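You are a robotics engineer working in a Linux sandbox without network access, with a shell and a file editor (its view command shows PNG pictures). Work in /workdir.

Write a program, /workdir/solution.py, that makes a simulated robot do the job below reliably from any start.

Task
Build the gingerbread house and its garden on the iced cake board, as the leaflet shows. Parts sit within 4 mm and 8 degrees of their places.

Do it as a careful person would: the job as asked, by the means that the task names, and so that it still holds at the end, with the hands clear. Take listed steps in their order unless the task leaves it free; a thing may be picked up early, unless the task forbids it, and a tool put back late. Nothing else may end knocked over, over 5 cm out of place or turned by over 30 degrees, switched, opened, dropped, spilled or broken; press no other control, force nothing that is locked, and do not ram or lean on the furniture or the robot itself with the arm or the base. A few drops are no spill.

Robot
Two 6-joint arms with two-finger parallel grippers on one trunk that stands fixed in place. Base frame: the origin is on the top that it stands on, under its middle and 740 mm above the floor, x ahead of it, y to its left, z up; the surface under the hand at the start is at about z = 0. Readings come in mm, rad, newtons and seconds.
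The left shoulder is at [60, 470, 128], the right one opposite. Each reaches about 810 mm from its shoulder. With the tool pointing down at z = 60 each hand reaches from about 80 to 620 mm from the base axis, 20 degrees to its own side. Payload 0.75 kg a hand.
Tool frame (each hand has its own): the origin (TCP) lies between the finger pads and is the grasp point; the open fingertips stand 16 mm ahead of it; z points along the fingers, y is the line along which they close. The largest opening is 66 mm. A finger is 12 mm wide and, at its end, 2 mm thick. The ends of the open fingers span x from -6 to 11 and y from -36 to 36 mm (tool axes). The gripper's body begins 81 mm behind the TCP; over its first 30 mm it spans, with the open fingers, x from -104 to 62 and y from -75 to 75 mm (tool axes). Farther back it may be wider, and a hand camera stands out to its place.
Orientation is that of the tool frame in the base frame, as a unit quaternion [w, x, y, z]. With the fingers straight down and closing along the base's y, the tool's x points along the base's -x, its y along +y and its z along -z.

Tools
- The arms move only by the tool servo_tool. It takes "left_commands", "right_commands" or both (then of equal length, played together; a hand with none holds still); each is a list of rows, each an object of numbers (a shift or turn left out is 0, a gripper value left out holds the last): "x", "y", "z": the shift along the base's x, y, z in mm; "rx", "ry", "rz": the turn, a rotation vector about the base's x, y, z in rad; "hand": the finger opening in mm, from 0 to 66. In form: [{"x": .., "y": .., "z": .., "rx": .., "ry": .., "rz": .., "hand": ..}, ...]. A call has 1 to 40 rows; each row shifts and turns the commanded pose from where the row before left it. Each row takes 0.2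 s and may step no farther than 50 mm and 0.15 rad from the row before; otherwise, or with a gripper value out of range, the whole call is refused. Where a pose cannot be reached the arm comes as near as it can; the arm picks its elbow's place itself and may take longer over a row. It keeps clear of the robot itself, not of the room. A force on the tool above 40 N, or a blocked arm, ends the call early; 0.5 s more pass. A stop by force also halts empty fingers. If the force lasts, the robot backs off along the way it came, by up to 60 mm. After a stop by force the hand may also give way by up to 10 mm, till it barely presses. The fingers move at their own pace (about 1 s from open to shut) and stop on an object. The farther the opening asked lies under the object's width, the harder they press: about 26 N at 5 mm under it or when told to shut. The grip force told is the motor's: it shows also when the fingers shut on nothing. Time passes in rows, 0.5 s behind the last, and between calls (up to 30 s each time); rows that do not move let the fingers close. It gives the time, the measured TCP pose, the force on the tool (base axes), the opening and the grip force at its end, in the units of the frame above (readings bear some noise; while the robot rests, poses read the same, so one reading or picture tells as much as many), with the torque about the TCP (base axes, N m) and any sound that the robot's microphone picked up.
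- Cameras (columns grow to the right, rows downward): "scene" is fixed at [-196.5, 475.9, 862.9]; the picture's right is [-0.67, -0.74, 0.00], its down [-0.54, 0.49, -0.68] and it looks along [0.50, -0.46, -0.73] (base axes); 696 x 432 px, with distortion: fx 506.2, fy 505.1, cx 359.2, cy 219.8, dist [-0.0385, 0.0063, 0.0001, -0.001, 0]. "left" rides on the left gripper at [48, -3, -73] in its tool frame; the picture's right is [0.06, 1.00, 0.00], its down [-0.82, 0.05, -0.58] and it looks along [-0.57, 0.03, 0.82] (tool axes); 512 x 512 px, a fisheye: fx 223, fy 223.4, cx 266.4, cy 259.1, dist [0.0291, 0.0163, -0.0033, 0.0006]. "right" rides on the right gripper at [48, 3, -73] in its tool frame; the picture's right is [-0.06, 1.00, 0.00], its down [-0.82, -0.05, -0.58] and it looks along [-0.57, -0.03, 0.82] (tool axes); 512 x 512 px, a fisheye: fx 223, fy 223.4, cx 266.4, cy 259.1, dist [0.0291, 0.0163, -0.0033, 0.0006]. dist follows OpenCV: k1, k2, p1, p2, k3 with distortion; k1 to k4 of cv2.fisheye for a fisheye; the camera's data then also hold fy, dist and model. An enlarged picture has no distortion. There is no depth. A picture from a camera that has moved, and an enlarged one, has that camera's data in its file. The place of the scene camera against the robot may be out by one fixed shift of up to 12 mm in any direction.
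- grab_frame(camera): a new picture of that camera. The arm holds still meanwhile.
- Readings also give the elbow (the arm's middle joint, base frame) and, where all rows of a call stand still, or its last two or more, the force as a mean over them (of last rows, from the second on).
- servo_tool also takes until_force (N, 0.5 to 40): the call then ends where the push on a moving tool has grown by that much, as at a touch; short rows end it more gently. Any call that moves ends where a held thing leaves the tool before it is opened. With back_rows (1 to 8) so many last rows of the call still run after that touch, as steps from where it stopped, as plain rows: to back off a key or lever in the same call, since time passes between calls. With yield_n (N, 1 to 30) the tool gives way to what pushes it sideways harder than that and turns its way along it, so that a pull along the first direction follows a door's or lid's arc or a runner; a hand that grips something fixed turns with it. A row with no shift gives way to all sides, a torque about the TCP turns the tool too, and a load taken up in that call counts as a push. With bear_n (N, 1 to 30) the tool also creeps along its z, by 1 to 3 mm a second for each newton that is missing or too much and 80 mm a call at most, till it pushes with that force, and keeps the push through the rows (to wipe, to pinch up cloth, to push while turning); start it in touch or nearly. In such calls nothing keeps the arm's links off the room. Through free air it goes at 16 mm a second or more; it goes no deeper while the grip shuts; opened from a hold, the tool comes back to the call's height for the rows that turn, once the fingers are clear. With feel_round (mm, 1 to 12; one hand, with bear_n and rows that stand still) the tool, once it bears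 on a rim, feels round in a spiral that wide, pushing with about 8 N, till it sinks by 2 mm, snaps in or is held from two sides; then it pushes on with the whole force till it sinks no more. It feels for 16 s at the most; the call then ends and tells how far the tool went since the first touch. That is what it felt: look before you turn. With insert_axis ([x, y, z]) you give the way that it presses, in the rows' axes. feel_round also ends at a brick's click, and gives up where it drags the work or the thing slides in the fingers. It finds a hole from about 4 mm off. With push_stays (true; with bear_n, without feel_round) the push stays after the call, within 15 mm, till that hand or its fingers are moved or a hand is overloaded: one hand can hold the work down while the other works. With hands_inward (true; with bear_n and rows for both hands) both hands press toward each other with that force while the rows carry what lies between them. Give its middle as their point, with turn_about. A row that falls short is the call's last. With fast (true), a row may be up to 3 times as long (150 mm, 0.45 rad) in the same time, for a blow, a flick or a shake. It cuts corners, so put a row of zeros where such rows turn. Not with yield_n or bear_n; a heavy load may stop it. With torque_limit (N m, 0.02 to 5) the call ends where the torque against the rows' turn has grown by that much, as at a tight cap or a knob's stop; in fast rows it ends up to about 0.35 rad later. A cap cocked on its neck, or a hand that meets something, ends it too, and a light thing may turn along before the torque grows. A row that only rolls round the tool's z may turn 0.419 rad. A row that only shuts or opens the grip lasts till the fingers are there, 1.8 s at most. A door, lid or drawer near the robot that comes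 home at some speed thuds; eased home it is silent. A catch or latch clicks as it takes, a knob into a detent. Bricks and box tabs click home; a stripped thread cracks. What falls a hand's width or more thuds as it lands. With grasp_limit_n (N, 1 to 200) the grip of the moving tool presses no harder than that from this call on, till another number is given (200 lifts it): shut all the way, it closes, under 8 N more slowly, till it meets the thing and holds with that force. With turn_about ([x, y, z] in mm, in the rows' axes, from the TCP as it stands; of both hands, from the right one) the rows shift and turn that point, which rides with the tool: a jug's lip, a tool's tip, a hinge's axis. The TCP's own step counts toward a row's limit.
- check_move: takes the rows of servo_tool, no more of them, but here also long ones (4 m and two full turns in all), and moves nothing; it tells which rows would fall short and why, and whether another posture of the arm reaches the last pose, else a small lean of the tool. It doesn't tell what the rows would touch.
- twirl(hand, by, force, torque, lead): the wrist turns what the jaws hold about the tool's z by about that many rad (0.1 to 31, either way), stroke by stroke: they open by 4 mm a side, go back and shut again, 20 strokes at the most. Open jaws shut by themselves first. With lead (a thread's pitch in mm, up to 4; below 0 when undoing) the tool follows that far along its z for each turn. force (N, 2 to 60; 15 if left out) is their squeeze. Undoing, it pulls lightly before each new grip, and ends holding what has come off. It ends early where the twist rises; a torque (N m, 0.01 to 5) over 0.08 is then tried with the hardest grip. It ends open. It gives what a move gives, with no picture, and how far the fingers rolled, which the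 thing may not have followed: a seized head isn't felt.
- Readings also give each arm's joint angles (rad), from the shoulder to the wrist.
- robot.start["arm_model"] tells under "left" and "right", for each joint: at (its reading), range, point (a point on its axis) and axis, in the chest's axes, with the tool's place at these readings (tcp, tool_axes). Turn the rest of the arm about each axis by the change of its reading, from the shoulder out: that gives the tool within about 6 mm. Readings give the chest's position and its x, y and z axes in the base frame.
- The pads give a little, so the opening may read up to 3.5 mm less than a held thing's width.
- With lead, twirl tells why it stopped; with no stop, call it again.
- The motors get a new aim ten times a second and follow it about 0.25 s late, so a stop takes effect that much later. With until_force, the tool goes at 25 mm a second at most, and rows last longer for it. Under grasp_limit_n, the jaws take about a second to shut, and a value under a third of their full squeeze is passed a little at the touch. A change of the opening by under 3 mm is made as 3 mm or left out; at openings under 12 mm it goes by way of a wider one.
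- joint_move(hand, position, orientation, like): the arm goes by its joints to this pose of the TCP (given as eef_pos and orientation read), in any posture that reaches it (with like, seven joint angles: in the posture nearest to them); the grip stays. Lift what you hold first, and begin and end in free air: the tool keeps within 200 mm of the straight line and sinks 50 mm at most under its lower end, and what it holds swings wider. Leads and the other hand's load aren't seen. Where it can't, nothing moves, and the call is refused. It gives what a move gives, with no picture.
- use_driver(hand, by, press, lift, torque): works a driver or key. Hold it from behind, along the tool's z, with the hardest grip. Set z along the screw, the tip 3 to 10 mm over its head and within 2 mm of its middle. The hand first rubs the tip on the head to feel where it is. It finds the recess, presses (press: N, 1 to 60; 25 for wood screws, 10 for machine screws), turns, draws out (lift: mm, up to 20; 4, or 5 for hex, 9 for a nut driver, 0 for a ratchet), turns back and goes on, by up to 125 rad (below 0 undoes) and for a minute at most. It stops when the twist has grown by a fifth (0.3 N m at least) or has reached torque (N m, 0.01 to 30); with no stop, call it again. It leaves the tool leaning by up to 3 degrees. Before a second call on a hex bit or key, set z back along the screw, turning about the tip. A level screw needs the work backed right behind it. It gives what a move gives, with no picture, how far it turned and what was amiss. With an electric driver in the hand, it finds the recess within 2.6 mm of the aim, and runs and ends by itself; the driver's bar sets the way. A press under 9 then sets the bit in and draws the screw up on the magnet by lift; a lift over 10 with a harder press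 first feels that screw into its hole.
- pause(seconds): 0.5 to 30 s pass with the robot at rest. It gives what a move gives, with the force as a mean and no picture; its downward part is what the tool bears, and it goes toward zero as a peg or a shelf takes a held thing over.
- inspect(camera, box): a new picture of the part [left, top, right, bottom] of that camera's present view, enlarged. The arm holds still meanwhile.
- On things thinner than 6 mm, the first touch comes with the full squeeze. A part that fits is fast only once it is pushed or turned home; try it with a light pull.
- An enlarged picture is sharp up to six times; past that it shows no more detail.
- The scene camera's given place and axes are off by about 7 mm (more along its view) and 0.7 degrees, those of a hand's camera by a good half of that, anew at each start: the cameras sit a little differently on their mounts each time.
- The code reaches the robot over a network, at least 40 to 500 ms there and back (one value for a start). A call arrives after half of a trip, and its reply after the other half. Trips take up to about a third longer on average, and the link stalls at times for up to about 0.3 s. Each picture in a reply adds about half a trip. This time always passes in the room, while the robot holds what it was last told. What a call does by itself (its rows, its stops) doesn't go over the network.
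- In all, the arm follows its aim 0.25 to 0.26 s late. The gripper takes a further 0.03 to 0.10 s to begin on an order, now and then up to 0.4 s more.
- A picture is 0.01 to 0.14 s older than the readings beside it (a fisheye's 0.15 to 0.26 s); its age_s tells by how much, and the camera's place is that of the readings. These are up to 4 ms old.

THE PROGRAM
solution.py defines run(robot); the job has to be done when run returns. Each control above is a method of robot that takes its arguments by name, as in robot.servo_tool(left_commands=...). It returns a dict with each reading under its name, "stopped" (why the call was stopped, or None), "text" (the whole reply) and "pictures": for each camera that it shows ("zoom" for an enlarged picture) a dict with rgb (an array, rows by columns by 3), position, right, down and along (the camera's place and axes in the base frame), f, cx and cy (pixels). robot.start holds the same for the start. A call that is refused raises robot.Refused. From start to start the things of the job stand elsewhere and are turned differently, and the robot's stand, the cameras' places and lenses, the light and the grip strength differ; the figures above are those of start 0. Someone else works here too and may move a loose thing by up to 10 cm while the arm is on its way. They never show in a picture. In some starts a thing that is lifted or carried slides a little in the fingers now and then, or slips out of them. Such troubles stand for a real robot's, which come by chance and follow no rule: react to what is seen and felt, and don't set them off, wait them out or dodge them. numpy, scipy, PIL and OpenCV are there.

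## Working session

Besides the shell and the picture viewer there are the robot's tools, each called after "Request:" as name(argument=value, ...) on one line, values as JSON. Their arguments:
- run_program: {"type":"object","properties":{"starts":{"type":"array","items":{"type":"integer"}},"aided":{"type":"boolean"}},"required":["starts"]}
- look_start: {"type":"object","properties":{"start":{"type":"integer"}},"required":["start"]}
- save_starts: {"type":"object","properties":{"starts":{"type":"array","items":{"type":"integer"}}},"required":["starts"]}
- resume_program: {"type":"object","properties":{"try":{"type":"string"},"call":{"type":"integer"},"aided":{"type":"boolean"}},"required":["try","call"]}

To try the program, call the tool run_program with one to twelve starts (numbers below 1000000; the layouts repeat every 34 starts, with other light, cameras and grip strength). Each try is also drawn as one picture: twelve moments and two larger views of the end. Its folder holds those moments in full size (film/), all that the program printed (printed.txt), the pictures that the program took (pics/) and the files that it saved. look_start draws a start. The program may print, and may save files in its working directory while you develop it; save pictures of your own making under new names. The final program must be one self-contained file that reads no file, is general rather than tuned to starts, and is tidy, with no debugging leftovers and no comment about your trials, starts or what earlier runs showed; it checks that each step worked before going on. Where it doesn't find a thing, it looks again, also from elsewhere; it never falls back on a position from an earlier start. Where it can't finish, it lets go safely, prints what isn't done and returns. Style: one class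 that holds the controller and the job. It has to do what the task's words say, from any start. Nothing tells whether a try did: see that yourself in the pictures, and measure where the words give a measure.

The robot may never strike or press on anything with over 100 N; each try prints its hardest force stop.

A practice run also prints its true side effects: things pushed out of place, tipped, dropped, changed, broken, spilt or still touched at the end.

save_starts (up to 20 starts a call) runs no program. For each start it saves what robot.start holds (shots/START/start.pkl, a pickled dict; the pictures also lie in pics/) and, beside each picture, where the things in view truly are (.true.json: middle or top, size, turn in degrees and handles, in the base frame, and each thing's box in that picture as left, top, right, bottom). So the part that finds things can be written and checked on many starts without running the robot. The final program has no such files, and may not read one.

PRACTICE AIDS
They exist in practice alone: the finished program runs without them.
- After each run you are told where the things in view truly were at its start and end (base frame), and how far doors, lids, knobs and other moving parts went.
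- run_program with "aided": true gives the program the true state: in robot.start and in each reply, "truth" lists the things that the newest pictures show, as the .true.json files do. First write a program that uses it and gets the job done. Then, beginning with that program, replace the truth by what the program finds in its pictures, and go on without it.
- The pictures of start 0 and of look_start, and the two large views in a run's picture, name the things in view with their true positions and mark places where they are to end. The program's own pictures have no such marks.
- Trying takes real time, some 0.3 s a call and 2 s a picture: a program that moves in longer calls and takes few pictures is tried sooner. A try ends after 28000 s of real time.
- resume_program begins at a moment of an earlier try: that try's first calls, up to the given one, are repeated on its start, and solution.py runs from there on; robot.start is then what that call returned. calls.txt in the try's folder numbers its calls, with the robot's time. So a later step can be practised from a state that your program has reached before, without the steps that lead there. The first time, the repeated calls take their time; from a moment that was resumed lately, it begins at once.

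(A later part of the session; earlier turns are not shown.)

```bash
cd /workdir && cat src/find.py src/kit.py
```

```text
from kit import *
from world import *

# ---------------------------------------------------------------- finding things anywhere on the table
# The space over the table is cut into cells. Each colour's hull tells how many pictures show that colour at a cell.

CELL, CORNER, CELLS = 3.0, np.array([30.0, -570.0, 0.0]), np.array([150, 380, 46])


TRACE = [] #DEV


def cue(view, colour):
    """A colour's likeness with the gaps that icing, stripes and gloss leave in it closed, but not those that show wood."""
    if ('cue', colour) not in view.masks:
        r, g, b = np.moveaxis(view.rgb + 6, -1, 0)
        mask = np.float32(ramp(likeness(view, colour) * (ramp(np.log(r / g), 0.12, 0.3) if colour == STRIPED else 1), 0.1, 0.5))
        size = {BLUE: 3, WHITE: 1, GINGER: 9, YELLOW: 9}.get(colour, 5)
        closed = cv2.morphologyEx(mask, cv2.MORPH_CLOSE, cv2.getStructuringElement(cv2.MORPH_ELLIPSE, (size, size)))
        if colour in (GINGER, COCOA):
            closed = cv2.dilate(closed, np.ones((5, 5))) * ramp(cv2.blur(np.log(g * g / r / b), (2, 2)), 0.12, 0.02)
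        view.masks['cue', colour] = np.float32(np.maximum(mask, closed))
    return view.masks['cue', colour]


def fixed(view):
    """A hand camera's picture, taken to lie where it now is believed to, with the cells that it shows beside the fingers."""
    fingers = cv2.dilate(np.uint8(likeness(view, BLACK) > 0.3), np.ones((7, 7), np.uint8))
    rows, columns = np.indices(fingers.shape) - np.array([view.cy, view.cx])[:, None, None]
    clear = ((rows < -60) | (fingers == 0)) & (rows < 85) & (np.hypot(rows, columns) < 250)
    layer = np.indices((1, *CELLS[1:])).reshape(3, -1).T * CELL + CORNER + CELL / 2
    cells, pixels = [], []
    for k in range(CELLS[0]):
        local = carry(inverse(view.T), layer + [k * CELL, 0, 0]).astype(np.float32)
        reach = np.linalg.norm(local, axis=1)
        near = np.nonzero((reach < 480) & (local[:, 2] > 0.43 * reach))[0]
        at = project(view, local[near]).round().astype(np.int32).clip(0, 511) @ np.int32([1, 512])
        shown = clear.ravel()[at]
        cells.append(np.int32(near[shown] + k * len(layer)))
        pixels.append(at[shown])
    return pinned(view, clear=clear, cells=np.concatenate(cells), pixels=np.concatenate(pixels), masks={})


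def covered(view, things):
    """Which pixels some things cover."""
    picture = np.zeros((512, 512), np.uint8)
    for thing in things:
        for cloud in thing.body.clouds:
            local = carry(inverse(view.T) @ thing.T, cloud)
            if (local[:, 2] > 0.1 * np.linalg.norm(local, axis=1)).all():
                cv2.fillConvexPoly(picture, cv2.convexHull((16 * project(view, local)).astype(np.int32)), 1, shift=4)
    return picture


def explain(views, things):
    """Marks the pixels that show known things."""
    for view in views:
        view.known = cv2.dilate(covered(view, things), np.ones((5, 5), np.uint8)) > 0


def hull(views, colour):
    """For each cell, how far the pictures agree that it has a colour; those in which known things hide it count little."""
    shown, seen = np.zeros(CELLS.prod(), np.float32), np.full(CELLS.prod(), 0.5, np.float32)
    for view in views:
        shown[view.cells] += (cue(view, colour) * np.where(view.known, 0.15, 1)).ravel()[view.pixels]
        seen[view.cells] += np.where(view.known, 0.3, 1).ravel()[view.pixels]
    return (shown / seen).reshape(CELLS) ** 2


def template(body, colours, T, floor, count=90):
    """For each colour, weighted points within a body's pieces of it and just around them; the body rests at T, over floor."""
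    rng, marks = np.random.default_rng(0), {}
    for colour in colours:
        own = solid((colour, [cloud for cloud, each in zip(body.clouds, body.colours) if each == colour]))
        points = own.middle + (own.half + 9) * rng.uniform(-1, 1, (int(np.prod(own.half + 9) / 3), 3))
        points = points[carry(T, points)[:, 2] > floor]
        apart = distances(own, points, 9)
        within, around = points[apart < -0.5][:count], points[(apart > 4) & (apart < 8)][:count]
        weights = np.repeat([1 / max(len(within), 1), -0.7 / len(around)], [len(within), len(around)])
        marks[colour] = carry(T, np.r_[within, around]), np.float32(weights)
    return marks


def sweep(hulls, marks, levels, yaws, area):
    """For each yaw, how well and where in an area a template best matches the hulls; it may stand on several levels."""
    middle = next(iter(marks.values()))[0].mean(0) * [1, 1, 0]
    strides, spots = np.array([CELLS[1] * CELLS[2], CELLS[2], 1]), np.argwhere(area)
    for yaw in yaws:
        scores = 0
        for colour, (points, weights) in marks.items():
            steps = np.floor(carry(pose(CELL / 2, CELL / 2, 0, yaw), points - middle) / CELL).astype(int) @ strides
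            cells = (spots @ strides[:2])[:, None] + steps
            scores += np.array([hulls[colour].take(cells + int(level / CELL), mode='clip') @ weights for level in levels])
        level, spot = np.unravel_index(scores.argmax(), scores.shape)
        yield scores.max(), pose(*CORNER[:2] + (spots[spot] + 0.5) * CELL, levels[level], yaw) @ pose(*-middle)


def find_board(views, body):
    """Where the board's blue rails and sockets show best in some pictures."""
    explain(views, [])
    shares = cv2.GaussianBlur(hull(views, BLUE), (0, 0), 0.8)
    blue = cv2.GaussianBlur(shares[:, :, int((ICING + 8) / CELL)], (0, 0), 30)
    marks = template(body, [BLUE], np.eye(4), ICING + 4, 150)
    return max(sweep({BLUE: shares}, marks, [0], range(0, 360, 3), blue > 0.75 * blue.max()), key=lambda match: match[0])[1]


def guesses(hulls, sorts, area, count=8):
    """The likeliest parts that stand or lie in an area of the hulls, each sort and way of resting in its different turns."""
    found = []
    for sort in sorts:
        for k, rest in enumerate(sort.rests):
            holder = sort.holder if k == 0 else None
            sort.templates[k] = sort.templates.get(k) or template(sort.far, sort.colours, rest, 13 if holder else 1)
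            yaws = range(0, 360 // len(sort.twins) if k == 0 else 360, 5)
            scores, poses = zip(*sweep(hulls, sort.templates[k], [TRAY] if holder else range(0, 13, 3), yaws, area))
            for j in np.argsort(scores)[::-1]:
                if scores[j] >= max(scores[(j + step) % len(scores)] for step in range(-8, 9)):
                    found.append(Record(score=scores[j] * (1.2 if k == 0 else 1), sort=sort, T=poses[j] @ rest, holder=holder))
    return sorted(found, key=lambda guess: -guess.score)[:count]


def bodies_of(guess):
    return [placed(body, guess.T) for body in (guess.sort.far, guess.holder) if body]


def fit_guess(views, guess, known):
    """Moves a guessed part to where its outline best fits the pictures."""
    trial, part = on_trial(guess.sort.far, guess.T, spread(3, 3, 2, 1.5, 1.5, 3) if guess.holder else spread(4, 4, 4, 4, 4, 6))
    pairs = [(view, part, [part] + bodies_of(guess)[1:] + known) for view in views
             if np.linalg.norm(view.T[:3, 3] - part.T[:3, 3]) < 480 and covered(view, [part])[view.clear].any()]
    shift(trial, search(trial, pairs, 300)[0])
    return weigh_guess(views, guess, T=part.T)


def weigh_guess(views, guess, **changes):
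    """A changed guess, with a count of how many more pixels it explains than it contradicts."""
    guess = Record(**{**vars(guess), **changes, 'gain': 0.0})
    things = bodies_of(guess)
    for view in views:
        rows, columns = np.nonzero(covered(view, things[:1]) & view.clear & ~view.known)
        if len(rows) and np.linalg.norm(view.T[:3, 3] - guess.T[:3, 3]) < 480:
            colours = first_met(things, view.T[:3, 3], unproject(view, np.c_[columns, rows]) @ view.T[:3, :3].T)[1]
            cues = [cue(view, colour)[rows, columns] for colour in guess.sort.colours]
            for colour, like in zip(guess.sort.colours, [cues[0] - sum(cues[1:])] + cues[1:]):
                guess.gain += (like[colours == colour] - 0.4).sum()
    return guess


def find_parts(views, wanted, known):
    """Looks for one part of each sort in the list wanted, beside known things; gives those found, with their poses."""
    found = []
    for colour in (GINGER, GREEN, COCOA, STRIPED, YELLOW):
        left = [sort for sort in wanted if sort.colours[0] == colour]
        places = np.moveaxis(np.indices(CELLS[:2]), 0, -1)
        open_places = np.ones(CELLS[:2], bool)
        for _ in range(len(left) + 4):
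            if not left:
                break
            explain(views, known)
            hulls = {each: hull(views, each) for each in {each for sort in left for each in sort.colours}}
            mass = cv2.GaussianBlur((hulls[colour] ** 2).sum(2), (0, 0), 3) * open_places
            apart = CELL * np.linalg.norm(places - np.unravel_index(mass.argmax(), mass.shape), axis=-1)
            sorts = list({id(sort): sort for sort in left}.values())
            area = apart < max(sort.body.half.max() for sort in sorts)
            best = max((fit_guess(views, guess, known) for guess in guesses(hulls, sorts, area)),
                       key=lambda guess: guess.gain)
            alike = [weigh_guess(views, best, sort=sort, T=best.T @ pose(yaw=yaw)) for sort in sorts for yaw in (0, 180)]
            best = max(alike, key=lambda guess: guess.gain)
            best.rivals = sorted([a for a in alike if a is best or a.sort is not best.sort or len(a.sort.twins) == 1] + [Record(**{**vars(best), 'gain': 0})] * 2, key=lambda guess: -guess.gain) #DEV
            TRACE.append((colour, mass.max(), CORNER[:2] + CELL * np.array(np.unravel_index(mass.argmax(), mass.shape)), best)) #DEV
            if best.score > 0.15 and best.gain > 60:
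                found.append(best)
                known = known + bodies_of(best)
                del left[[sort is best.sort for sort in left].index(True)]
            else:
                open_places &= apart > 30
        for view in views:
            view.masks.clear()
    return found
from vision import *
from arm import *

# ---------------------------------------------------------------- the gripper

PINCH = np.array([3.2, 0.0, 10.0])
FINGERS = [solid((BLACK, [np.r_[block((-1.8, 8.2), (-0.1, 1.6), [15]), block((-18.3, 17), (4.5, 21.6), [-30])] * flip]),
                 (OTHER, [np.r_[block((-18, 17), (5, 21), [-29]), block((-30, 31), (3, 27), (-41, -54)),
                                block((-21, 21), (4, 26), [-75])] * flip])) for flip in ([1, 1, 1], [1, -1, 1])]
PALM = solid((OTHER, [block((-24, 24), (-75, 75), (-75, -102)), block((24, 60), (-13, 13), (-72, -100)),
                      block((-104, -30), (-26, 26), (-91, -140)), block((-38, 38), (-38, 38), (-102, -240))]))
FOREARM_BODY = solid((OTHER, [block((-40, 300), (-42, 42), (-38, 38))]))
ROOM = placed(solid((OTHER, [block((-200, 700), (-700, 700), (-40, 0)), lathe([(62, 0), (62, 75)], sides=8),
                             np.r_[lathe([(34, 0)], 12, sides=8), lathe([(34, 700)], -112, sides=8)],
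                             plate([(470, 0), (700, 0), (700, 420)], 800, -50),
                             block((-200, 700), (-640, -578), (0, 700))]
                     + [block(xs, (y - half, y + half), (0, top)) for y in (470, -470)
                        for xs, half, top in (((-60, 160), 105, 100), ((0, 120), 60, 300))])), np.eye(4))

# ---------------------------------------------------------------- the kit, in mm
# A biscuit's frame lies in the middle of its foot, with x along it and z up. A roof's frame lies under it.

THICK, ICING, TRAY = 6.65, 14.0, 10.0
SOCKET = solid((OTHER, [lathe([(10, -TRAY), (10, 16)], sides=12)]))


def biscuits(*outlines):
    return [plate(outline, THICK) for outline in outlines]


def oblong(left, right, low, high):
    return [(left, low), (right, low), (right, high), (left, high)]


def gable_body(doorway):
    sides = biscuits(oblong(36, 44, 0, 30.2), [(44, 0), (58, 0), (58, 50), (50.9, 57.1), (44, 64)],
                     [(50.9, 57.1), (58.7, 63.5), (64.3, 57.7), (58, 50)])
    sides += biscuits(oblong(13, 36, 0, doorway)) if doorway else []
    middle = biscuits([(-36, doorway), (36, doorway), (36, 72), (0, 108), (-36, 72)])
    pane = plate(oblong(-9.5, 9.5, 57, 77) if doorway else oblong(-15, 15, 31, 62), THICK + 0.1)
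    return solid((GINGER, mirrored(sides) + middle), (OTHER, [pane]))


def notched(half, height, notch, depth, flare):
    """A slab with two notches in its foot, where it crosses the gables."""
    inner, outer = 40 - notch, 40 + notch
    ends = biscuits([(outer + flare[0], 0), (half, 0), (half, depth), (outer, depth), (outer, flare[1])])
    middle = [(side * x, z) for x, z in ((inner - flare[0], 0), (inner, flare[1]), (inner, depth)) for side in (1, -1)]
    return mirrored(ends) + biscuits(middle, oblong(-half, half, depth, height))


def tree_body(split):
    sides = biscuits([(4.2, 0), (26.7, 0), (14.6, 24.2), (4.2, 24.2)],
                     [(4.2, 24.2), (21.6, 24.2), (9.5, 47.2), (4.2, 47.2)])
    if split:
        sides += biscuits([(4.2, 47.2), (15.6, 47.2), (6.9, 61.6), (4.2, 61.6)])
        return solid((GREEN, mirrored(sides) + biscuits(oblong(-4.2, 4.2, 0, 31.6))))
    top = biscuits(oblong(-4.2, 4.2, 32.7, 47.2), [(-15.6, 47.2), (15.6, 47.2), (0, 73)])
    return solid((GREEN, mirrored(sides) + top))


def cane_body():
    """Fourteen stripes up the stem and ten round the hook, white and red by turns."""
    def stripe(T, length):
        return carry(T, lathe([(3.9, -length / 2), (3.9, length / 2)], sides=12))

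    stripes = [stripe(pose(z=z), 4) for z in range(2, 56, 4)]
    stripes += [stripe(pose(11, 0, 56, pitch=angle) @ pose(-10.83), 3.82) for angle in range(10, 200, 20)]
    return solid((RED, stripes[1::2]), (OTHER, stripes[::2]))


def board_body():
    def rail(x, y, yaw, offset, length):
        profile = [(0, 0), (4.25, 0), (4.25, 11.35), (3.75, 11.7), (1.5, 11.7), (0, 9.5)]
        return carry(pose(x, y, ICING, yaw) @ pose(offset), plate(profile, length))

    def rails(x, y, yaw, length):
        return [rail(x, y, yaw + side, 4.23, length) for side in (90, -90)]

    def stops(x, y, yaw, offset):
        return [rail(x, y, yaw + side, offset, 8.8) for side in (0, 180)]

    blue = rails(0, 85, 0, 61) + stops(0, 85, 0, 59.2) + stops(0, 5, 0, 59.2)
    blue += rails(-21, -25, 90, 16.7) + stops(-21, -25, 90, 13.1) + [lathe([(9, ICING), (9, ICING + 16.1)], 92, -40)]
    blue += mirrored(rails(24, 5, 0, 13) + rails(80, -98, 0, 46.9) + stops(80, -98, 0, 33.2)
                     + rails(102, 34.5, 90, 11.5) + rails(102, 65.5, 90, 11.5) + stops(102, 50, 90, 28.1)
                     + [lathe([(10.5, ICING), (10.5, ICING + 16.2)], 26, -98)])
    path = [lathe([(7.15, ICING - 1), (7.15, ICING + 0.5)], x, -26 - 19 * k)
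            for k, x in enumerate((-0.85, 4.35, 8.9, 5.7, -0.2))]
    return solid((BLUE, blue), (COCOA, path), (WHITE, [block((-138, 138), (-118, 118), (0, 10.5)),
                                                       block((-134, 134), (-114, 114), (1, ICING))]))


def across(points, yaws, width, cost=0.0, pitch=0.0, eye=-np.inf):
    """Lines along which the fingers may close: through points, along the y axis turned by each yaw.

    The hand's camera has to be higher than eye."""
    return [(pose(*point, yaw) @ pose(roll=pitch), width, cost, eye) for point in points for yaw in yaws]


def faces(body, step, to_biscuit=np.eye(4), cost=0.0):
    """Lines through a biscuit's faces, a little within its rim."""
    grid = block(np.arange(-9, 10) * step, [0], np.arange(1, 110, step))
    ring = carry(pose(roll=90), lathe([(1, 0)], sides=12))
    covered = [(distances(body, carry(to_biscuit, (grid[:, None] + radius * ring).reshape(-1, 3)), 1) < 0)
               .reshape(len(grid), -1).mean(1) for radius in (2.0, 5.5, 16.0)]
    return [(to_biscuit @ pose(*point), 7.0, cost + 4 * (1 - share), -np.inf)
            for point, core, share, wide in zip(grid, *covered) if core == 1 and share > 0.55 and wide < 1]


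def rack(length):
    return solid((OTHER, [block((-length / 2, length / 2), (-8.5, 8.5), (-TRAY, 12))]))


def kind(body, lines, rests, holder=None, twin=True, far=None):
    """A sort of part: its body, where it can be pinched, how it can lie, what holds it upright, how it looks from afar."""
    size = np.prod(body.highs - body.lows, axis=1)
    rests = [pose(z=-carry(T, body.corners)[:, 2].min()) @ T for T in rests]
    colours = [colour for colour in dict.fromkeys((far or body).colours) if colour != OTHER]
    return Record(body=body, far=far or body, colours=colours, lines=lines, rests=rests, holder=holder, grasps=None, templates={},
                  centre=size @ body.middles / size.sum(), twins=[pose(), pose(yaw=180)] if twin else [pose()])


def make_kinds():
    flat = [pose(), pose(roll=90)]
    roof_frame = pose(0, -41.7, THICK / 2, roll=-90)
    window, doorway, pointed, split = gable_body(0), gable_body(47.8), tree_body(False), tree_body(True)
    wall = solid((GINGER, notched(57.8, 59.5, 4.23, 30.5, (2, 1.5))))
    slab = (GINGER, [carry(roof_frame, piece) for piece in notched(57.6, 83.4, 4.83, 13.9, (1.9, 3.7))])
    roof = solid(slab, (RED, [lathe([(8.6, THICK), (8.6, 16.4), (6.55, 22.8)], sides=14)]))
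    fence = solid((GINGER, biscuits(*[[(x, 0), (x + 16, 0), (x + 16, 25.5), (x + 8, 33.4), (x, 25.5)]
                                      for x in (-32, -16, 0, 16)])))
    arch = [(11.85 * np.cos(a), 31.2 + 12.15 * np.sin(a)) for a in np.linspace(0, np.pi, 9)]
    door = solid((COCOA, biscuits([(-11.85, 0), (11.85, 0)] + arch)))
    disc = lathe([(12.55, -3.4), (13.9, -2), (13.9, 2), (12.55, 3.4)], sides=24)
    lollipop = solid((YELLOW, [carry(pose(z=53.2, roll=90), disc)]), (WHITE, [lathe([(2.5, 0), (2.5, 40)], sides=10)]))
    chimney = solid((COCOA, mirrored([plate([(0, 13.2), (13.1, 0), (15.7, 0), (15.7, 34), (0, 34)], 21.6)])),
                    (WHITE, [block((-16.35, 16.35), (-11.35, 11.35), (34, 36.9))]))
    prongs = across([(51, 0, 38), (-51, 0, 38)], [90], 14, 3)
    boughs = across([(0, 0, 25)], [90], 43, 3) + across([(0, 0, 48)], [90], 31, 4)
    cane, round_about = cane_body(), range(0, 180, 30)
    return {
        'window gable': kind(window, faces(window, 7) + prongs, flat, rack(62)),
        'doorway gable': kind(doorway, faces(doorway, 7) + across([(35.5, 0, 24), (-35.5, 0, 24)], [90], 45, 3), flat, rack(62)),
        'wall': kind(wall, faces(wall, 6.5) + across([(0, 0, 30)], [0], 60, 3, 90), flat, rack(62)),
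        'door': kind(door, faces(door, 5) + across([(0, 0, 15), (0, 0, 28)], [90], 24, 2), flat, rack(17)),
        'roof': kind(roof, across([(0, 0, 14)], round_about, 17.4, eye=55) + across([(0, 0, 16.5)], round_about, 17.4, 1, eye=55)
                     + faces(solid(slab), 12.5, roof_frame @ pose(z=6), 3), [pose(), pose(roll=158), pose(roll=202)], twin=False),
        'chimney': kind(chimney, across([(0, 0, 24)], [0], 22) + across([(0, 0, 24)], [90], 32, 0.5)
                        + across([(9, 0, 16), (-9, 0, 16)], [0], 22, 1), flat + [pose(pitch=90), pose(roll=180)]),
        'split-top tree': kind(split, faces(split, 4.5) + boughs, flat, rack(40)),
        'pointed tree': kind(pointed, faces(pointed, 4.5) + boughs, flat, rack(40)),
        'fence': kind(fence, faces(fence, 4) + across([(8, 0, 17), (-8, 0, 17)], [0], 34, 3, 90), flat, rack(47)),
        'lollipop': kind(lollipop, across([(0, 0, 53), (0, 0, 58)], [0], 7) + across([(0, 0, 53)], [90], 28, 2)
                         + across([(0, 0, 28)], round_about, 5, 2), [pose(), pose(roll=89)], SOCKET),
        'cane': kind(cane, across([(3.3, 0, 63.7), (11.1, 0, 67), (0, 0, 55)], [0], 8)
                     + across([(0, 0, 30), (0, 0, 45)], round_about, 8, 1.5), flat + [pose(roll=-90)], SOCKET,
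                     twin=False, far=solid((STRIPED, cane.clouds)))}


def step(name, place, depth, lean=0.0):
    """A step of the leaflet: a part goes to a place on the board; it first touches depth before that.

    It comes from straight above, or from a way that leans by so many degrees toward the board's x."""
    return Record(name=name, place=place, depth=depth, up=pose(pitch=lean)[:3, 2])


LEAFLET = ([step('window gable', pose(0, 85, ICING), 11.7), step('doorway gable', pose(0, 5, ICING), 11.7)]
           + [step('wall', pose(x, 45, ICING, 90), 72.0) for x in (40, -40)]
           + [step('door', pose(-21, -25, ICING, 90), 11.7)]
           + [step('roof', pose(31.1 * s, 45, ICING + 77.1, 90 * s, roll=45), 14.2, -34 * s) for s in (1, -1)]
           + [step('chimney', pose(0, 67, ICING + 104.7), 8.0)]
           + [step('split-top tree', pose(x, 50, ICING, 90), 11.7) for x in (102, -102)]
           + [step('pointed tree', pose(x, 50, ICING), 61.8) for x in (102, -102)]
           + [step('fence', pose(x, -98, ICING), 11.7) for x in (80, -80)]
           + [step('lollipop', pose(92, -40, ICING), 16.2)]
           + [step('cane', pose(26 * s, -98, ICING, 90 - 90 * s), 16.2) for s in (1, -1)])
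```

```bash
cd /workdir && sed -n 280,545p src/job.py
```

```text
        """Finds things in the views, near where they are believed to be, and takes that in; gives the fit, or 0."""
        pairs = [(view, thing, self.in_sight(view.hand)) for view in views for thing in things]
        step, quality = search(self.belief, pairs)
        before = things[0].T #DEV
        lines = [] #DEV
        if quality >= least:
            shift(self.belief, step)
            lines = refine(self.belief, pairs, step)
        self.seen(views, things[0], quality, lines, before) #DEV
        return quality if quality >= least else 0.0

    def spot(self, hands, part, views=None):
        """Measures a part in close views; where it does not fit well there, it is also sought more widely."""
        views, before = views or self.close_views(hands, part), remember(self.belief)
        near = self.measure(views, part)
        if near < 0.6:
            nearby = remember(self.belief)
            recall(self.belief, before)
            if self.seek(hands, part) > near + 0.05:
                return True
            recall(self.belief, nearby)
        return near > 0

    def seek(self, hands, part):
        """Measures a part that may have tipped, or swung round between the fingers or on its foot; gives the fit, or 0."""
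        holder = self.holder_of(part)
        views = [self.picture(hand, carry(part.T, part.body.middle) + block(*[(-55, 55)] * 3)) for hand in hands]
        swings = [part.local]
        if holder:
            swings += [pose(*PINCH, pitch=angle) @ pose(*-PINCH) @ part.local for angle in range(20, 360, 20)]
        elif part.T[2, 2] > 0.9 and (part.parent is None or part.sort.holder is SOCKET):
            swings += [part.local @ pose(yaw=angle) for angle in range(20, 360 // len(part.sort.twins), 20)]
        fits = [search(*self.trial(views, part, part.T @ inverse(part.local) @ local, spread(3, 7)), 300)[1] for local in swings]
        if max(fits) > max(fits[0] + 0.1, 0.55):
            part.local = swings[np.argmax(fits)]
        if holder:
            self.doubt_grip(holder, spread(5, 0.3, 5, 2, 15, 2))
        else:
            loosen(self.belief, part, spread(3, 3, 3, 7, 7, 7))
            settle(self.belief)
        if not self.measure(views, part):
            return 0.0
        loosen(self.belief, part, spread(0.7, 1.5))
        return self.measure(self.close_views(hands, part), part)

    def trial(self, views, part, T, sigma):
        """A belief of its own about a copy of a part at T, and the pairs by which to search for that copy in some views."""
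        trial, copy = on_trial(part.body, T, sigma)
        return trial, [(pinned(view), copy, [copy if thing is part else thing for thing in self.in_sight(view.hand)])
                       for view in views]

    def check_way_round(self, hands, part):
        """Makes sure by the hands' last pictures that a part whose two ends differ does not lie the other way round."""
        if len(part.sort.twins) == 1:
            votes, count = np.sum([lead(view, part, part.T @ pose(yaw=180), self.in_sight(view.hand))
                                   for view in self.belief.views if any(view.hand is hand for hand in hands)], axis=0)
            self.say('  round %.0f of %d' % (votes, count)) #DEV
            if votes > 8 + 0.25 * count:
                part.local = part.local @ pose(yaw=180)
                settle(self.belief)
                raise RuntimeError('the %s lies the other way round' % part.name)

    def close_views(self, hands, part, more=()):
        """Pictures of a part, and of more points; a hand that holds it finds out how far it gives between the fingers."""
        views = [self.picture(hand, np.vstack([self.around(part), *more])) for hand in hands]
        for hand, view in zip(hands, views):
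            if hand.load is part:
                axis, middle = part.local[1, :3], carry(inverse(part.local), PINCH)
                share = min((hand.width + 1) / hand.grasp.width, 1.0)
                trial, (pair,) = self.trial([view], part, part.T, spread(1.5, 2))
                for reach in (7, 4):
                    pair[1].body = squashed(part.sort.body, share, axis, middle)
                    shift(trial, search(trial, [pair], 300)[0])
                    share = min(share * (1 + widening(find_edges(outline(*pair), reach), axis, 0.4 / hand.grasp.width)), 1.0)
                part.body = squashed(part.sort.body, share, axis, middle)
                self.say('  squash %.3f width %.1f of %.1f' % (share, hand.width, hand.grasp.width)) #DEV
        return views

    def point_camera(self, hand, eye, marks, slants=(20, 8), keep_off=(), roll=None):
        """Takes a hand's camera to eye, facing some marks, if it gets there freely; its last joint may be asked to be near roll."""
        marks = np.atleast_2d(marks)
        tools = sighting(eye, marks.mean(0), hand.mount, slants)
        postures = self.joints(hand.name, tools)
        hidden = np.array([np.isfinite(first_met(hand_at(T, hand.width)[:2], eye, unit(marks - eye))[0]).mean() for T in tools])
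        effort = np.abs(postures - hand.aim).sum(1) / 10 if roll is None else np.abs(postures[:, 5] - roll)
        for k in np.argsort((12 - leeway(postures)).clip(0) / 4 + tools[:, 2, 2] + effort + 6 * hidden)[:3]:
            q = postures[k]
            if leeway(q) > 4 and hidden[k] < 0.2 and clearance(self.bodies(hand, q), self.obstacles(hand) + list(keep_off), 25, 25) >= 25:
                way = self.way_to(hand, q)
                if way:
                    self.follow(hand, way)
                    return True
        return False

    def watch(self, hand, marks, other=None, keep_off=(), but=None):
        """Takes a hand to a good place to look at marks from, if there is one; another hand may be looking already."""
        screens = self.standing(but) + self.bodies(self.other(hand))[:4]
        places = vantage_points(marks, screens, other)
        wider = np.r_[marks, marks.mean(0) + 1.3 * (marks - marks.mean(0))]
        return any(self.point_camera(hand, eye, wider, (14, 2), keep_off) for eye in places)

    def survey(self, hand, target):
        """Pictures of the table around a target, from above and from all sides that the hand gets to."""
        views = []
        for around, up in [(0, 90)] + [(angle, 58) for angle in range(0, 360, 60)]:
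            if any(self.point_camera(hand, target + pose(yaw=around, pitch=-up - more)[:3, 0] * reach, target, (0, 10))
                   for more, reach in ((0, 340), (0, 290), (10, 320), (15, 270))):
                views.append(fixed(self.picture(hand)))
        return views

    # ------------------------------------------------------------ getting ready

    def locate_board(self):
        """Looks for the board from above, from one place after another."""
        for name, x, y, z in (('left', 250, 130, 310), ('right', 250, -130, 310), ('left', 340, 40, 350), ('right', 200, -40, 350)):
            hand, board = self.hands[name], self.board
            self.rest(self.other(hand))
            if hand.load or not self.point_camera(hand, np.array([x, y, z]), (300, 0, 0)):
                continue
            view, before = self.picture(hand), remember(self.belief)
            for sigma in (10, 40) if board.found else ():
                loosen(self.belief, board, spread(sigma, sigma, 0, 0, 0, sigma / 4))
                if self.measure([view], board, least=0.5):
                    return
            known = board.found
            self.set_down(board, find_board([fixed(view)], board.body), spread(15, 15, 0.5, 0.2, 0.2, 5))
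            if self.measure([view], board, least=0.5):
                return
            board.found = known
            recall(self.belief, before)
        raise RuntimeError('the board is not to be seen')

    def calibrate(self, hand):
        """Looks at the board and at the fingers from several postures, which shows the arm's and the camera's errors."""
        self.rest(self.other(hand))
        good = 0
        for x, y, z, roll in [(250, 130, 290, 0), (230, 70, 265, 1), (340, 170, 255, -1), (230, 220, 285, 2),
                              (300, 80, 260, -2), (370, 240, 290, 1), (210, 130, 270, -1)]:
            eye = np.array([x, -SIDE[hand.name] * y, z])
            if not self.point_camera(hand, eye, carry(self.board.T, (0, 0, ICING)), (20,), roll=1.1 * roll):
                continue
            view = self.picture(hand)
            if not self.measure([view], self.board, least=0.5):
                continue
            good += 1
            if good == 1:
                hand.tint = white_in(view, self.board, self.in_sight(hand))
                self.measure([view], *hand.fingers, least=0.6)
                loosen(self.belief, hand.camera, spread(0.7, 0.2))
            if good in (2, 4):
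                self.grip(hand, 20)
                self.measure([self.picture(hand, carry(hand.tool.T, block((-12, 12), (-25, 25), (-15, 20))))],
                             *hand.fingers, least=0.7)
                self.grip(hand, 66)
        self.say('CAL', hand.name, good, hand.tint, np.degrees(hand.arm.local), gap(hand.mount, hand.camera.local) * [1, 1, 1, 57, 57, 57]) #DEV
        if good < 3:
            raise RuntimeError('the %s camera does not make out the board' % hand.name)

    def take_stock(self, name=None):
        """Finds anew the parts that are not in place, from more and more places while one is missing.

        With the name of a part that has gone astray, it also looks where that last was, and asks only for that."""
        for hand in self.hands.values():
            self.rest(hand)
        loose = [part for part in self.parts if part.goal is None]
        astray = [part.T[:2, 3] for part in loose if part.name == name and not part.found and part.T[:3, 3].any()]
        rounds = [[('left' if y > 0 else 'right', x, y) for x, y in astray] + SURVEYS[0]] + SURVEYS[1:]
        for part in loose:
            part.found = False
        self.holders, self.hazards = [holder for holder in self.holders if holder.parent is None], [ROOM, UNSEEN]
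        views = []
        for surveys in rounds:
            for side, x, y in surveys:
                views += self.survey(self.hands[side], np.array([x, y, 30.0]))
                self.rest(self.hands[side])
            known = [thing for thing in [self.board] + self.parts if thing.found]
            guessed = find_parts(views, [part.sort for part in loose], known)
            self.dump_survey(views, guessed) #DEV
            if all(sum(guess.sort is part.sort for guess in guessed) == sum(each.sort is part.sort for each in loose)
                   for part in loose if name in (None, part.name)):
                break
        for guess in guessed:
            part = next(part for part in loose if part.sort is guess.sort and not part.found)
            self.set_down(part, guess.T, spread(2, 2, 2, 2, 2, 120 / part.body.half[0]))
            part.rise = LIFT
            self.say('FOUND', part.name, part.T[:3, 3].round(), 'yaw %.0f up %.2f score %.2f gain %d' % (heading(part.T), part.T[2, 2], guess.score, guess.gain)) #DEV
            if guess.holder:
                self.holders.append(add_node(self.belief, part, np.eye(4), body=guess.holder))
        self.hazards = [ROOM]

    # ------------------------------------------------------------ handling a part

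    def around(self, part, T=None):
        return carry(part.T if T is None else T, part.body.corners)

    def reach_for(self, hand, part, grasp):
        """Closes a hand on a part, standing or in the other hand, with two looks at it on the way in."""
        self.grip(hand, opening(grasp.width))
        first = stand_off(part.T @ grasp.T, hand.width, [part])
        self.travel(hand, self.joints(hand.name, backed(part.T @ grasp.T, first)))
        hand.close_in = True
        if part.parent is None:
            loosen(self.belief, part, spread(2.5, 2.5, 1.5, 0.7, 0.7, 1.5))
        for back in (first - 23, 0):
            if not self.spot([hand], part):
                part.found = False
                raise RuntimeError('the %s is not where it was' % part.name)
            if back:
                self.check_way_round([hand], part)
            target = backed(part.T @ grasp.T, back)
            shift_mm, turn_rad = np.linalg.norm(gap(backed(hand.tool.T, -23 if back else 23 - first), target).reshape(2, 3), axis=1)
            if shift_mm > 25 or turn_rad > 0.35:
                raise RuntimeError('the %s lies otherwise than it seemed' % part.name)
            if not self.approach(hand, target, PINCH, hand.tool.T[:3, 2], 1.5 if back else 0.7):
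                raise RuntimeError('the fingers do not get round the %s' % part.name)
        slip = gap(part.T @ grasp.T, hand.tool.T) #DEV
        self.grip(hand, 0)
        self.say('grasped', hand.width, grasp.width, slip[:3].round(2), np.degrees(slip[3:]).round(2)) #DEV
        if not grasp.width - 4.5 < hand.width < grasp.width + 2.5:
            part.found = False
            raise RuntimeError('the fingers did not shut on the %s' % part.name)
        for holder in self.holders:
            if holder.parent is part:
                holder.parent, holder.local = None, holder.T
        miss = gap(np.eye(4), inverse(part.T @ grasp.T) @ hand.tool.T) * [1, 0, 1, 0, 1, 0]
        part.parent, part.local, part.goal = hand.tool, inverse(grasp.T @ nudged(np.eye(4), miss)), None
        hand.load, hand.grasp, part.doubts = part, grasp, 0
        self.doubt_grip(hand, spread(0.7, 0.4, 0.7, 1.5, 1.5, 1), keep=0)

    def doubt_grip(self, hand, sigma, keep=1.0):
        loosen(self.belief, hand.load, sigma, keep=keep, pivot=carry(inverse(hand.load.local), PINCH))
        settle(self.belief)

    def check_grip(self, hands):
        """Finds out with the hands' cameras how the part lies in the first of them, even if it has slid."""
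        part, before = hands[0].load, hands[0].load.local
        self.doubt_grip(hands[0], spread(1.5, 0.3, 1.5, 1, 3, 1))
        if not self.spot(hands, part):
            part.doubts += 1
            raise RuntimeError('the %s is not to be made out in the hand' % part.name)
        self.check_way_round(hands, part)
        if np.linalg.norm(gap(before, part.local)[3:]) > 0.25:
            raise RuntimeError('the %s has swung round in the hand' % part.name)

    def let_go(self, hand):
        """Opens the fingers, as far as there is room, and draws the hand back."""
        self.relax(hand)
        part, hand.load, hand.close_in = hand.load, None, True
        if part:
            part.body = part.sort.body
        if hand.shut:
            least, things = min(max(hand.width + 6, 12), 66), self.standing(part)
            width = next((width for width in np.arange(opening(hand.width + 1), least, -2)
                          if clearance(hand_at(hand.tool.T, width), things, 1.5) >= 1.5), least)
            self.grip(hand, width)
            if hand.width < width - 2.5:
                self.grip(hand, max(hand.width - 3, least))
        self.slide(hand, backed(hand.tool.T, stand_off(hand.tool.T, hand.width, [each for each in self.parts if each.found])), 6)
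        hand.close_in = False

    def put_down(self, hand):
        """Lowers what a hand holds onto the freest spot of the table that it reaches, and lets go."""
        part, things = hand.load, self.standing() + [ROOM]
        size = np.linalg.norm(carry(part.local, part.body.corners), axis=1).max()
        spots = block(range(120, 440, 20), range(-440, 441, 20), [35])
        room = np.min([distances(thing.body, carry(inverse(thing.T), spots + [0, 0, 100 * (thing is ROOM)]), 120)
```

```bash
cd /workdir && cat src/plan.py src/arm.py
```

```text
from kit import *

# ---------------------------------------------------------------- choosing grasps

UP = np.array([0, 0, 1.0])
OTHER_HAND = {'left': 'right', 'right': 'left'}
STAND_OFF, SPARE_OPENING, HAND_OVER_COST = 40.0, 14.0, 3.0
FINGER_POINTS = np.vstack([block((-1.8, 3.2, 8.2), [0.7], [15]), block((-5, 2, 10), (1, 5), [6]),
                           block((-11, 13), [7], [-10]), block((-30, 31), [15], [-45])])


def hand_at(T, width):
    """The gripper's bodies at the tool pose T."""
    return [placed(body, T @ frame((0, y, 0), np.eye(3))) for body, y in zip(FINGERS + [PALM], (width / 2, -width / 2, 0))]


def opening(width):
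    return min(width + SPARE_OPENING, 66.0)


def raised(T, height, up=UP):
    return frame(height * up, np.eye(3)) @ T


def backed(T, length):
    return T @ frame((0, 0, -length), np.eye(3))


def stand_off(T, width, things):
    """How far a hand has to draw back from the tool pose T to be well clear of things."""
    return next((back for back in (STAND_OFF, 52, 64) if clearance(hand_at(backed(T, back), width), things, 13, 13) >= 13), 76)


def grasps(sort):
    """All tool poses, in the frame of a sort of part, at which the fingers can close on it, with their costs."""
    if sort.grasps is None:
        turns = np.array([pose(pitch=a) @ pose(yaw=b) @ pose(*-PINCH) for a in range(0, 360, 15) for b in (0, 180)])
        T = np.array([line[0] @ turns for line in sort.lines]).reshape(-1, 4, 4)
        width, cost, eye = (np.repeat([line[k] for line in sort.lines], len(turns)) for k in (1, 2, 3))
        steps = np.arange(0, 40, 2.0)
        behind = (T[:, None] @ np.c_[PINCH - steps[:, None] * [0, 0, 1], np.ones(len(steps))][..., None])[..., :3, 0]
        depth = ((distances(sort.body, behind.reshape(-1, 3), 1) < 0).reshape(len(T), -1) * steps).max(1)
        cost = cost + (depth - 14).clip(0) / 8 + (8 - depth).clip(0) / 4
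        usable = (depth <= 22) & ((T @ (48, 0, -73, 1))[:, 2] > eye)
        sort.grasps = [Record(T=T[k], width=width[k], cost=cost[k], fits=None) for k in np.nonzero(usable)[0]]
    return sort.grasps


def fits(sort, grasp):
    """Whether the hand gets round the part, and shuts on it, without meeting it anywhere else."""
    if grasp.fits is None:
        part = [placed(sort.body, np.eye(4))]
        stages = [(0, grasp.width + 2)] + [(back, opening(grasp.width)) for back in (0, 15)]
        grasp.fits = all(clearance(hand_at(backed(grasp.T, back), width), part, 1, 0.7) >= 0.7 for back, width in stages)
    return grasp.fits


def strain(sort, part, tools, postures):
    """The cost of holding a part with the tool poses: by their tilt, the part's leverage, the joints' limits and the stretch."""
    lever = (tools @ np.r_[PINCH, 1] - part @ np.r_[sort.centre, 1])[..., :2]
    room = np.min([leeway(q) for q in postures], axis=0)
    tilt = np.degrees(np.arccos(np.clip(-tools[..., 2, 2], -1, 1)))
    cost = (tilt / 40) ** 2 + np.hypot(1, np.linalg.norm(lever, axis=-1) / 10) - 1 + ((8 - room).clip(0) / 5) ** 2
    return np.where(room > 1, cost + ((52 - np.degrees(postures[0][..., 2])).clip(0) / 8) ** 2, np.inf)


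def crowding(room):
    return np.where(room >= 1.5, (8 - room) ** 2 / 14, np.inf)


def station(sort, part, rise, things, joints, choices, cost):
    """A pose at which a part is taken or left along the straight way rise, with each hand's costs there.

    How near the hand comes to other things is at first judged by a few points of its fingers."""
    tools = part @ np.array([grasp.T for grasp in choices])
    ways = (tools, raised(tools, 1, rise), backed(tools, STAND_OFF))
    costs = {hand: cost + strain(sort, part, tools, [joints(hand, T) for T in ways]) for hand in SIDE}
    live = np.nonzero(np.isfinite(np.minimum(*costs.values())))[0]
    spans = np.array([(0, opening(choices[k].width) / 2, 0) for k in live]).reshape(-1, 1, 3)
    points = np.concatenate([(FINGER_POINTS + spans) * [1, side, 1] for side in (1, -1)], 1)
    points = (points @ tools[live, :3, :3].transpose(0, 2, 1) + tools[live, None, :3, 3]).reshape(-1, 3)
    room = np.full(len(choices), 8.0)
    for thing in things:
        apart = distances(thing.body, carry(inverse(thing.T), points), 8).reshape(len(live), 2 * len(FINGER_POINTS))
        room[live] = np.minimum(room[live], apart.min(1))
    costs = {hand: costs[hand] + crowding(room) for hand in SIDE}
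    return Record(sort=sort, part=part, rise=rise, things=things, choices=choices, costs=costs, room=room, checked=set())


def check_station(place, k):
    """Puts right a station's costs by how near the whole hand comes to other things; gives what that adds."""
    if k in place.checked:
        return 0.0
    grasp, room = place.choices[k], place.room[k]
    T = place.part @ grasp.T
    stages = [(backed(T, back), opening(grasp.width)) for back in (0, 15, STAND_OFF)]
    stages += [(raised(T, share, place.rise), grasp.width) for share in (1 / 3, 2 / 3, 1)]
    for T, width in stages:
        room = clearance(hand_at(T, width), place.things, room, 1.5) if room >= 1.5 else room
    more = crowding(room) - crowding(place.room[k]) if room >= 1.5 and fits(place.sort, grasp) else np.inf
    place.checked.add(k)
    for costs in place.costs.values():
        costs[k] += more
    return more


MID_AIR = np.array([pose(270, 0, 275, yaw, roll=roll) @ pose(pitch=pitch) for yaw in range(0, 360, 20)
                    for roll in (0, 45, 90, -45, -90) for pitch in range(0, 360, 20)])
HAND_BALLS = np.array([(3, 0, 11, 7), (0, 0, -12, 13), (0, 0, -48, 29), (42, 0, -86, 16), (-67, 0, -115, 32)])


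def meeting(sort, giver, given, taken, things, joints):
    """The cost and the part's pose for a hand-over from the giver's grasp to the other hand's."""
    room = 10.0
    for back in (0, 15):
        for a, b in ((given, taken), (taken, given)):
            room = clearance(hand_at(backed(a.T, back), opening(a.width)), hand_at(b.T, b.width), room, 4)
            if room < 4:
                return np.inf, None
    poses = MID_AIR @ frame(-(given.T[:3, 3] + taken.T[:3, 3]) / 2, np.eye(3))
    poses = poses[np.argsort(-SIDE[giver] * (poses @ (given.T[:, 2] - taken.T[:, 2]))[:, 1])[:400]]
    pairs = ((giver, given), (OTHER_HAND[giver], taken))
    costs = sum(strain(sort, poses, poses @ grasp.T, [joints(hand, backed(poses @ grasp.T, back)) for back in (0, 60)])
                for hand, grasp in pairs) / 2
    for k in np.argsort(costs)[:4]:
        bodies = [body for _, grasp in pairs for body in hand_at(poses[k] @ grasp.T, opening(grasp.width))]
        if np.isfinite(costs[k]) and clearance(bodies + [placed(sort.body, poses[k])], things, 20, 20) >= 20:
            return HAND_OVER_COST + costs[k] + (10 - room) ** 2 / 16, poses[k]
    return np.inf, None


def hand_over_bounds(tools):
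    """For each two grasps, about the least that a hand-over between them costs."""
    balls = (tools @ np.c_[HAND_BALLS[:, :3], np.ones(len(HAND_BALLS))].T)[:, :3].transpose(2, 0, 1)
    room = np.full((len(tools), len(tools)), 10.0)
    for a, first in zip(balls, HAND_BALLS[:, 3]):
        for b, second in zip(balls, HAND_BALLS[:, 3]):
            room = np.minimum(room, cdist(a, b) - first - second)
    facing = tools[:, :3, 2] @ tools[:, :3, 2].T
    return np.where((room > 2) & (facing < 0.4), HAND_OVER_COST + 1.5 - facing + (10 - room) ** 2 / 16, np.inf)


def plan_route(sort, source, goals, things, joints, held=None, shunned=()):
    """The cheapest way of a part from its source, or from the (hand, grasp) that holds it, to one of the goals.

    Sources and goals are (pose, rise, cost); grasps like the shunned ones cost more. Gives the legs, each with a hand,
    its grasp and the part's pose at its end, which is a hand-over in mid-air on all but the last; none if there is no way.
    The graph of grasps begins with hopeful costs; those on its best path are worked out till that path holds."""
    choices = grasps(sort) + ([held[1]] if held else [])
    places = [station(sort, T, rise, things, joints, choices, cost) for T, rise, cost in goals + [source]]
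    start, own, swaps, met = places.pop(), np.array([grasp.cost for grasp in choices]), None, {}
    tools = np.array([grasp.T for grasp in choices])
    for T in shunned:
        own += 1.5 * (((tools * T)[:, :3, :3].sum((1, 2)) > 2.85) & (np.linalg.norm((tools - T)[:, :3, 3], axis=1) < 14))
    if held:
        start.costs = {hand: np.r_[np.full(len(own) - 1, np.inf), 0 if hand == held[0] else np.inf] for hand in SIDE}
        start.checked = {len(own) - 1}
    best, route = np.inf, []
    for patience in np.arange(0, 8, 0.01):
        paths = []
        for hand in SIDE:
            reached, trail = start.costs[hand] + own, []
            while len(trail) < 4:
                ends = reached + np.array([place.costs[hand] for place in places])
                paths.append((ends.min(), hand, *np.unravel_index(ends.argmin(), ends.shape), trail))
                live = np.nonzero(reached + HAND_OVER_COST + 2 < min(path[0] for path in paths))[0]
                if not len(live):
                    break
                swaps = swaps or dict(zip(SIDE, np.tile(hand_over_bounds(tools), (2, 1, 1))))
                steps = reached[live, None] + swaps[hand][live]
                reached, trail, hand = steps.min(0) + own, trail + [live[steps.argmin(0)]], OTHER_HAND[hand]
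        bound, hand, goal, k, trail = min(paths, key=lambda path: path[0])
        if best <= bound + patience:
            break
        legs = [Record(hand=hand, k=k, end=places[goal].part)]
        for earlier in trail[::-1]:
            legs.insert(0, Record(hand=OTHER_HAND[legs[0].hand], k=earlier[legs[0].k]))
        cost = bound + check_station(start, legs[0].k) + check_station(places[goal], k)
        for leg in legs[1:]:
            own[leg.k] += 0 if fits(sort, choices[leg.k]) else np.inf
            cost += 0 if np.isfinite(own[leg.k]) else np.inf
        for leg, later in zip(legs, legs[1:]):
            key = (leg.hand, leg.k, later.k)
            if key not in met and np.isfinite(cost):
                more, met[key] = meeting(sort, leg.hand, choices[leg.k], choices[later.k], things, joints)
                cost, swaps[leg.hand][key[1:]] = cost + more - swaps[leg.hand][key[1:]], more
            leg.end = met.get(key)
        if cost < best:
            best, route = cost, [Record(hand=leg.hand, grasp=choices[leg.k], end=leg.end, cost=cost) for leg in legs]
    return route


# ---------------------------------------------------------------- ways through the air, and places to look from

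JOINT_LEVERS = np.array([650.0, 650.0, 500.0, 260.0, 300.0, 130.0])
REST = {hand: backward(hand, pose(330, -385 * side, 265) @ DOWN) for hand, side in SIDE.items()}


def lifted(q, height):
    """A posture in which the shoulder alone has raised the tool by about height."""
    return q - [0, height / 550, 0, 0, 0, 0]


def find_way(hand, start, end, bodies, things, margin, detours=0):
    """Postures from start to end between which bodies(q), the arm and its load, keep clear of things; or None.

    Beside the usual ways over the top it may try so many more postures near either end."""
    def room(q):
        return clearance(bodies(q), things, 40.0)

    def passable(a, b):
        length, done = np.linalg.norm((b - a) * JOINT_LEVERS), 0.0
        while done < length:
            q = a + (b - a) * done / length
            need = min(margin, *(least + 0.1 * np.linalg.norm((q - tip) * JOINT_LEVERS) for tip, least, _ in tips))
            spare = room(q) - need
            if spare < 0 or leeway(q) < min(0, *(slack - 0.5 for _, _, slack in tips)):
                return False
            done += spare + max(need, 0) / 2 + 2
        return True

    tips = [(q, room(q) - 1.5, leeway(q)) for q in (start, end)]
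    nodes = [start, end, REST[hand], lifted(REST[hand], 90)]
    for q in (start, end):
        nodes += [lifted(q, height) for height in (40, 90, 160, 240)]
        nodes += [backward(hand, move(forward(hand, q), 60)) for move in (backed, raised)]
        nodes += [np.r_[lifted(q, 160)[:3], REST[hand][3:5], q[5]], np.r_[REST[hand][:3], q[3:]]]
        nodes += [np.r_[q[0], -0.05, elbow, q[3:]] for elbow in (1.5, 1.9)]
        nodes += list(lifted(q, 30) + np.random.default_rng(0).normal(size=(detours, 6)) * 35 / JOINT_LEVERS)
    lengths = cdist(nodes * JOINT_LEVERS, nodes * JOINT_LEVERS) + 40
    good = set()
    while True:
        total, before = dijkstra(lengths, indices=0, return_predecessors=True)
        if not np.isfinite(total[1]):
            return None
        path = [1]
        while path[0] != 0:
            path.insert(0, before[path[0]])
        for a, b in sorted(set(zip(path, path[1:])) - good):
            if not passable(nodes[a], nodes[b]):
                lengths[a, b] = lengths[b, a] = np.inf
                break
            good.add((a, b))
        else:
            return [nodes[k] for k in path[1:]]


def sighting(eye, target, mount, slants):
    """Tool poses whose camera lies at eye and sees the target beside the fingers, slant degrees off their way."""
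    way = target - eye
    facing = pose(*eye, np.degrees(np.arctan2(way[1], way[0])), np.degrees(np.arccos(unit(way)[2])))
    return np.array([facing @ pose(yaw=spin) @ pose(pitch=slant) @ pose(*-mount[:3, 3])
                     for slant in slants for spin in range(0, 360, 30)])


def vantage_points(marks, things, other=None):
    """Places around some marks, best first by how near and unhidden they are, and by what they add to another hand's view."""
    centre = marks.mean(0)
    ways = np.array([pose(yaw=around, pitch=-up)[:3, 0] for up in (15, 28, 42, 58, 75) for around in range(0, 360, 15)])
    free = np.array([first_met(things, mark, ways)[0] for mark in marks])
    worth = np.where(ways[:, 2] < 0.3, 0.8, 1.0)
    if other:
        worth *= 0.1 + np.linalg.norm(np.cross(ways, unit(other.camera.T[:3, 3] - centre)), axis=1) ** 2
        worth *= 0.6 + 0.4 * np.abs(ways @ other.tool.T[:3, 1])
    places = [((free[:, k] > reach).mean() ** 2 * share / np.sqrt(reach), k, reach)
              for k, share in enumerate(worth) for reach in (170, 220, 280, 350)]
    return [centre + ways[k] * reach for score, k, reach in sorted(places, reverse=True) if score > 0.002]
from geo import *

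# ---------------------------------------------------------------- the arms

SIDE = {'left': -1, 'right': 1}
UPPER_ARM, FOREARM, HAND = (59.55, 300.0), 300.0, 200.0
TOOL_AXES = np.array([[0.0, 0, 1], [0, 1, 0], [-1, 0, 0]])
DOWN = pose(pitch=180)
JOINT_LOW, JOINT_HIGH = np.array([[-30, -50, 30, -150, 12, -170], [110, 66, 150, 150, 121, 170]])


def links(hand, q):
    """The frames of the six joints and of the tool at the joint angles q."""
    s, (waist, shoulder, elbow, twist, wrist, roll) = SIDE[hand], q
    steps = [((60, -470 * s, 128), (0, 0, s * waist)), ((0, 0, 0), (0, shoulder, 0)),
             ((UPPER_ARM[0], 0, UPPER_ARM[1]), (0, elbow - np.pi / 2, 0)), ((FOREARM, 0, 0), (s * twist, 0, 0)),
             ((0, 0, 0), (0, wrist, 0)), ((0, 0, 0), (s * roll, 0, 0))]
    frames = [np.eye(4)]
    for shift, vector in steps:
        frames.append(frames[-1] @ frame(shift, turn(vector)))
    return frames[1:] + [frames[-1] @ frame((HAND, 0, 0), TOOL_AXES)]


def forward(hand, q):
    return links(hand, q)[-1]


def jacobian(hand, q):
    """How the tool shifts and turns with each joint."""
    frames, s = links(hand, q), SIDE[hand]
    axes = np.array([sign * T[:3, k] for T, k, sign in zip(frames, (2, 1, 1, 0, 1, 0), (s, 1, 1, s, 1, s))])
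    return np.c_[np.cross(axes, frames[-1][:3, 3] - np.array([T[:3, 3] for T in frames[:6]])), axes].T


def backward(hand, T):
    """The joint angles, elbow up, that give the tool's poses T; beyond its reach the arm is stretched out."""
    s, upper = SIDE[hand], np.hypot(*UPPER_ARM)
    x, y, z = np.moveaxis(T[..., :3, 3] - HAND * T[..., :3, 2] - [60, -470 * s, 128], -1, 0)
    span, lean = np.sqrt(x * x + y * y + z * z), np.arctan2(*UPPER_ARM)
    at_shoulder = np.arccos(np.clip((upper ** 2 + span ** 2 - FOREARM ** 2) / (2 * upper * span), -1, 1))
    bend = np.arccos(np.clip((span ** 2 - upper ** 2 - FOREARM ** 2) / (2 * upper * FOREARM), -1, 1))
    waist, shoulder, elbow = np.arctan2(y, x), np.arctan2(np.hypot(x, y), z) - at_shoulder - lean, bend + lean
    forearm = Rotation.from_euler('ZY', np.stack([waist, shoulder + elbow - np.pi / 2], -1).reshape(-1, 2))
    M = forearm.inv().as_matrix().reshape(T.shape[:-2] + (3, 3)) @ T[..., :3, :3] @ TOOL_AXES.T
    return np.stack([s * waist, shoulder, elbow, s * np.arctan2(M[..., 1, 0], -M[..., 2, 0]),
                     np.arccos(np.clip(M[..., 0, 0], -1, 1)), s * np.arctan2(M[..., 0, 1], M[..., 0, 2])], -1)


def leeway(q):
    """How many degrees postures keep from the joints' limits, from the robot's pole and from the wall beside the table."""
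    waist, shoulder, elbow, degrees = q[..., 0], q[..., 1], q[..., 2], np.degrees(q)
    wall = 90 + (300 * np.sin(shoulder) - 25) * np.sin(waist) - 40 * np.abs(np.cos(waist))
    reach = UPPER_ARM[0] * np.cos(shoulder) + UPPER_ARM[1] * np.sin(shoulder) + FOREARM * np.sin(shoulder + elbow)
    pole = np.maximum(92 - degrees[..., 0], (385 - reach) / 5)
    return np.minimum(np.minimum(degrees - JOINT_LOW, JOINT_HIGH - degrees).min(-1), np.minimum(wall / 4, pole))


def loads(hand, q):
    """About how hard gravity turns each joint, in N m."""
    frames, s = links(hand, q), SIDE[hand]
    masses = np.array([0.8, 0.4, 0.45, 0.12, 0.65])
    centres = np.array([carry(frames[k], p) for k, p in (
        (1, (20, 0, 210)), (2, (100, 0, 0)), (3, (250, 0, 0)), (4, (45, 0, 10)), (6, (-15, 0, -100)))])
    axes = [sign * T[:3, k] for T, k, sign in zip(frames, (2, 1, 1, 0, 1, 0), (s, 1, 1, s, 1, s))]
    return np.array([axes[j] @ np.cross(masses[max(j - 1, 0):] @ (centres[max(j - 1, 0):] - frames[j][:3, 3]),
                                        (0, 0, -9.81e-3)) for j in range(6)])


def error_shares(hand, q):
    """How the joints' true angles differ from their readings: by fixed offsets, and by giving under load."""
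    return np.c_[np.eye(6), np.diag(loads(hand, q) - [0, 7, 5, 0, 0, 0])[:, 1:5]]
```

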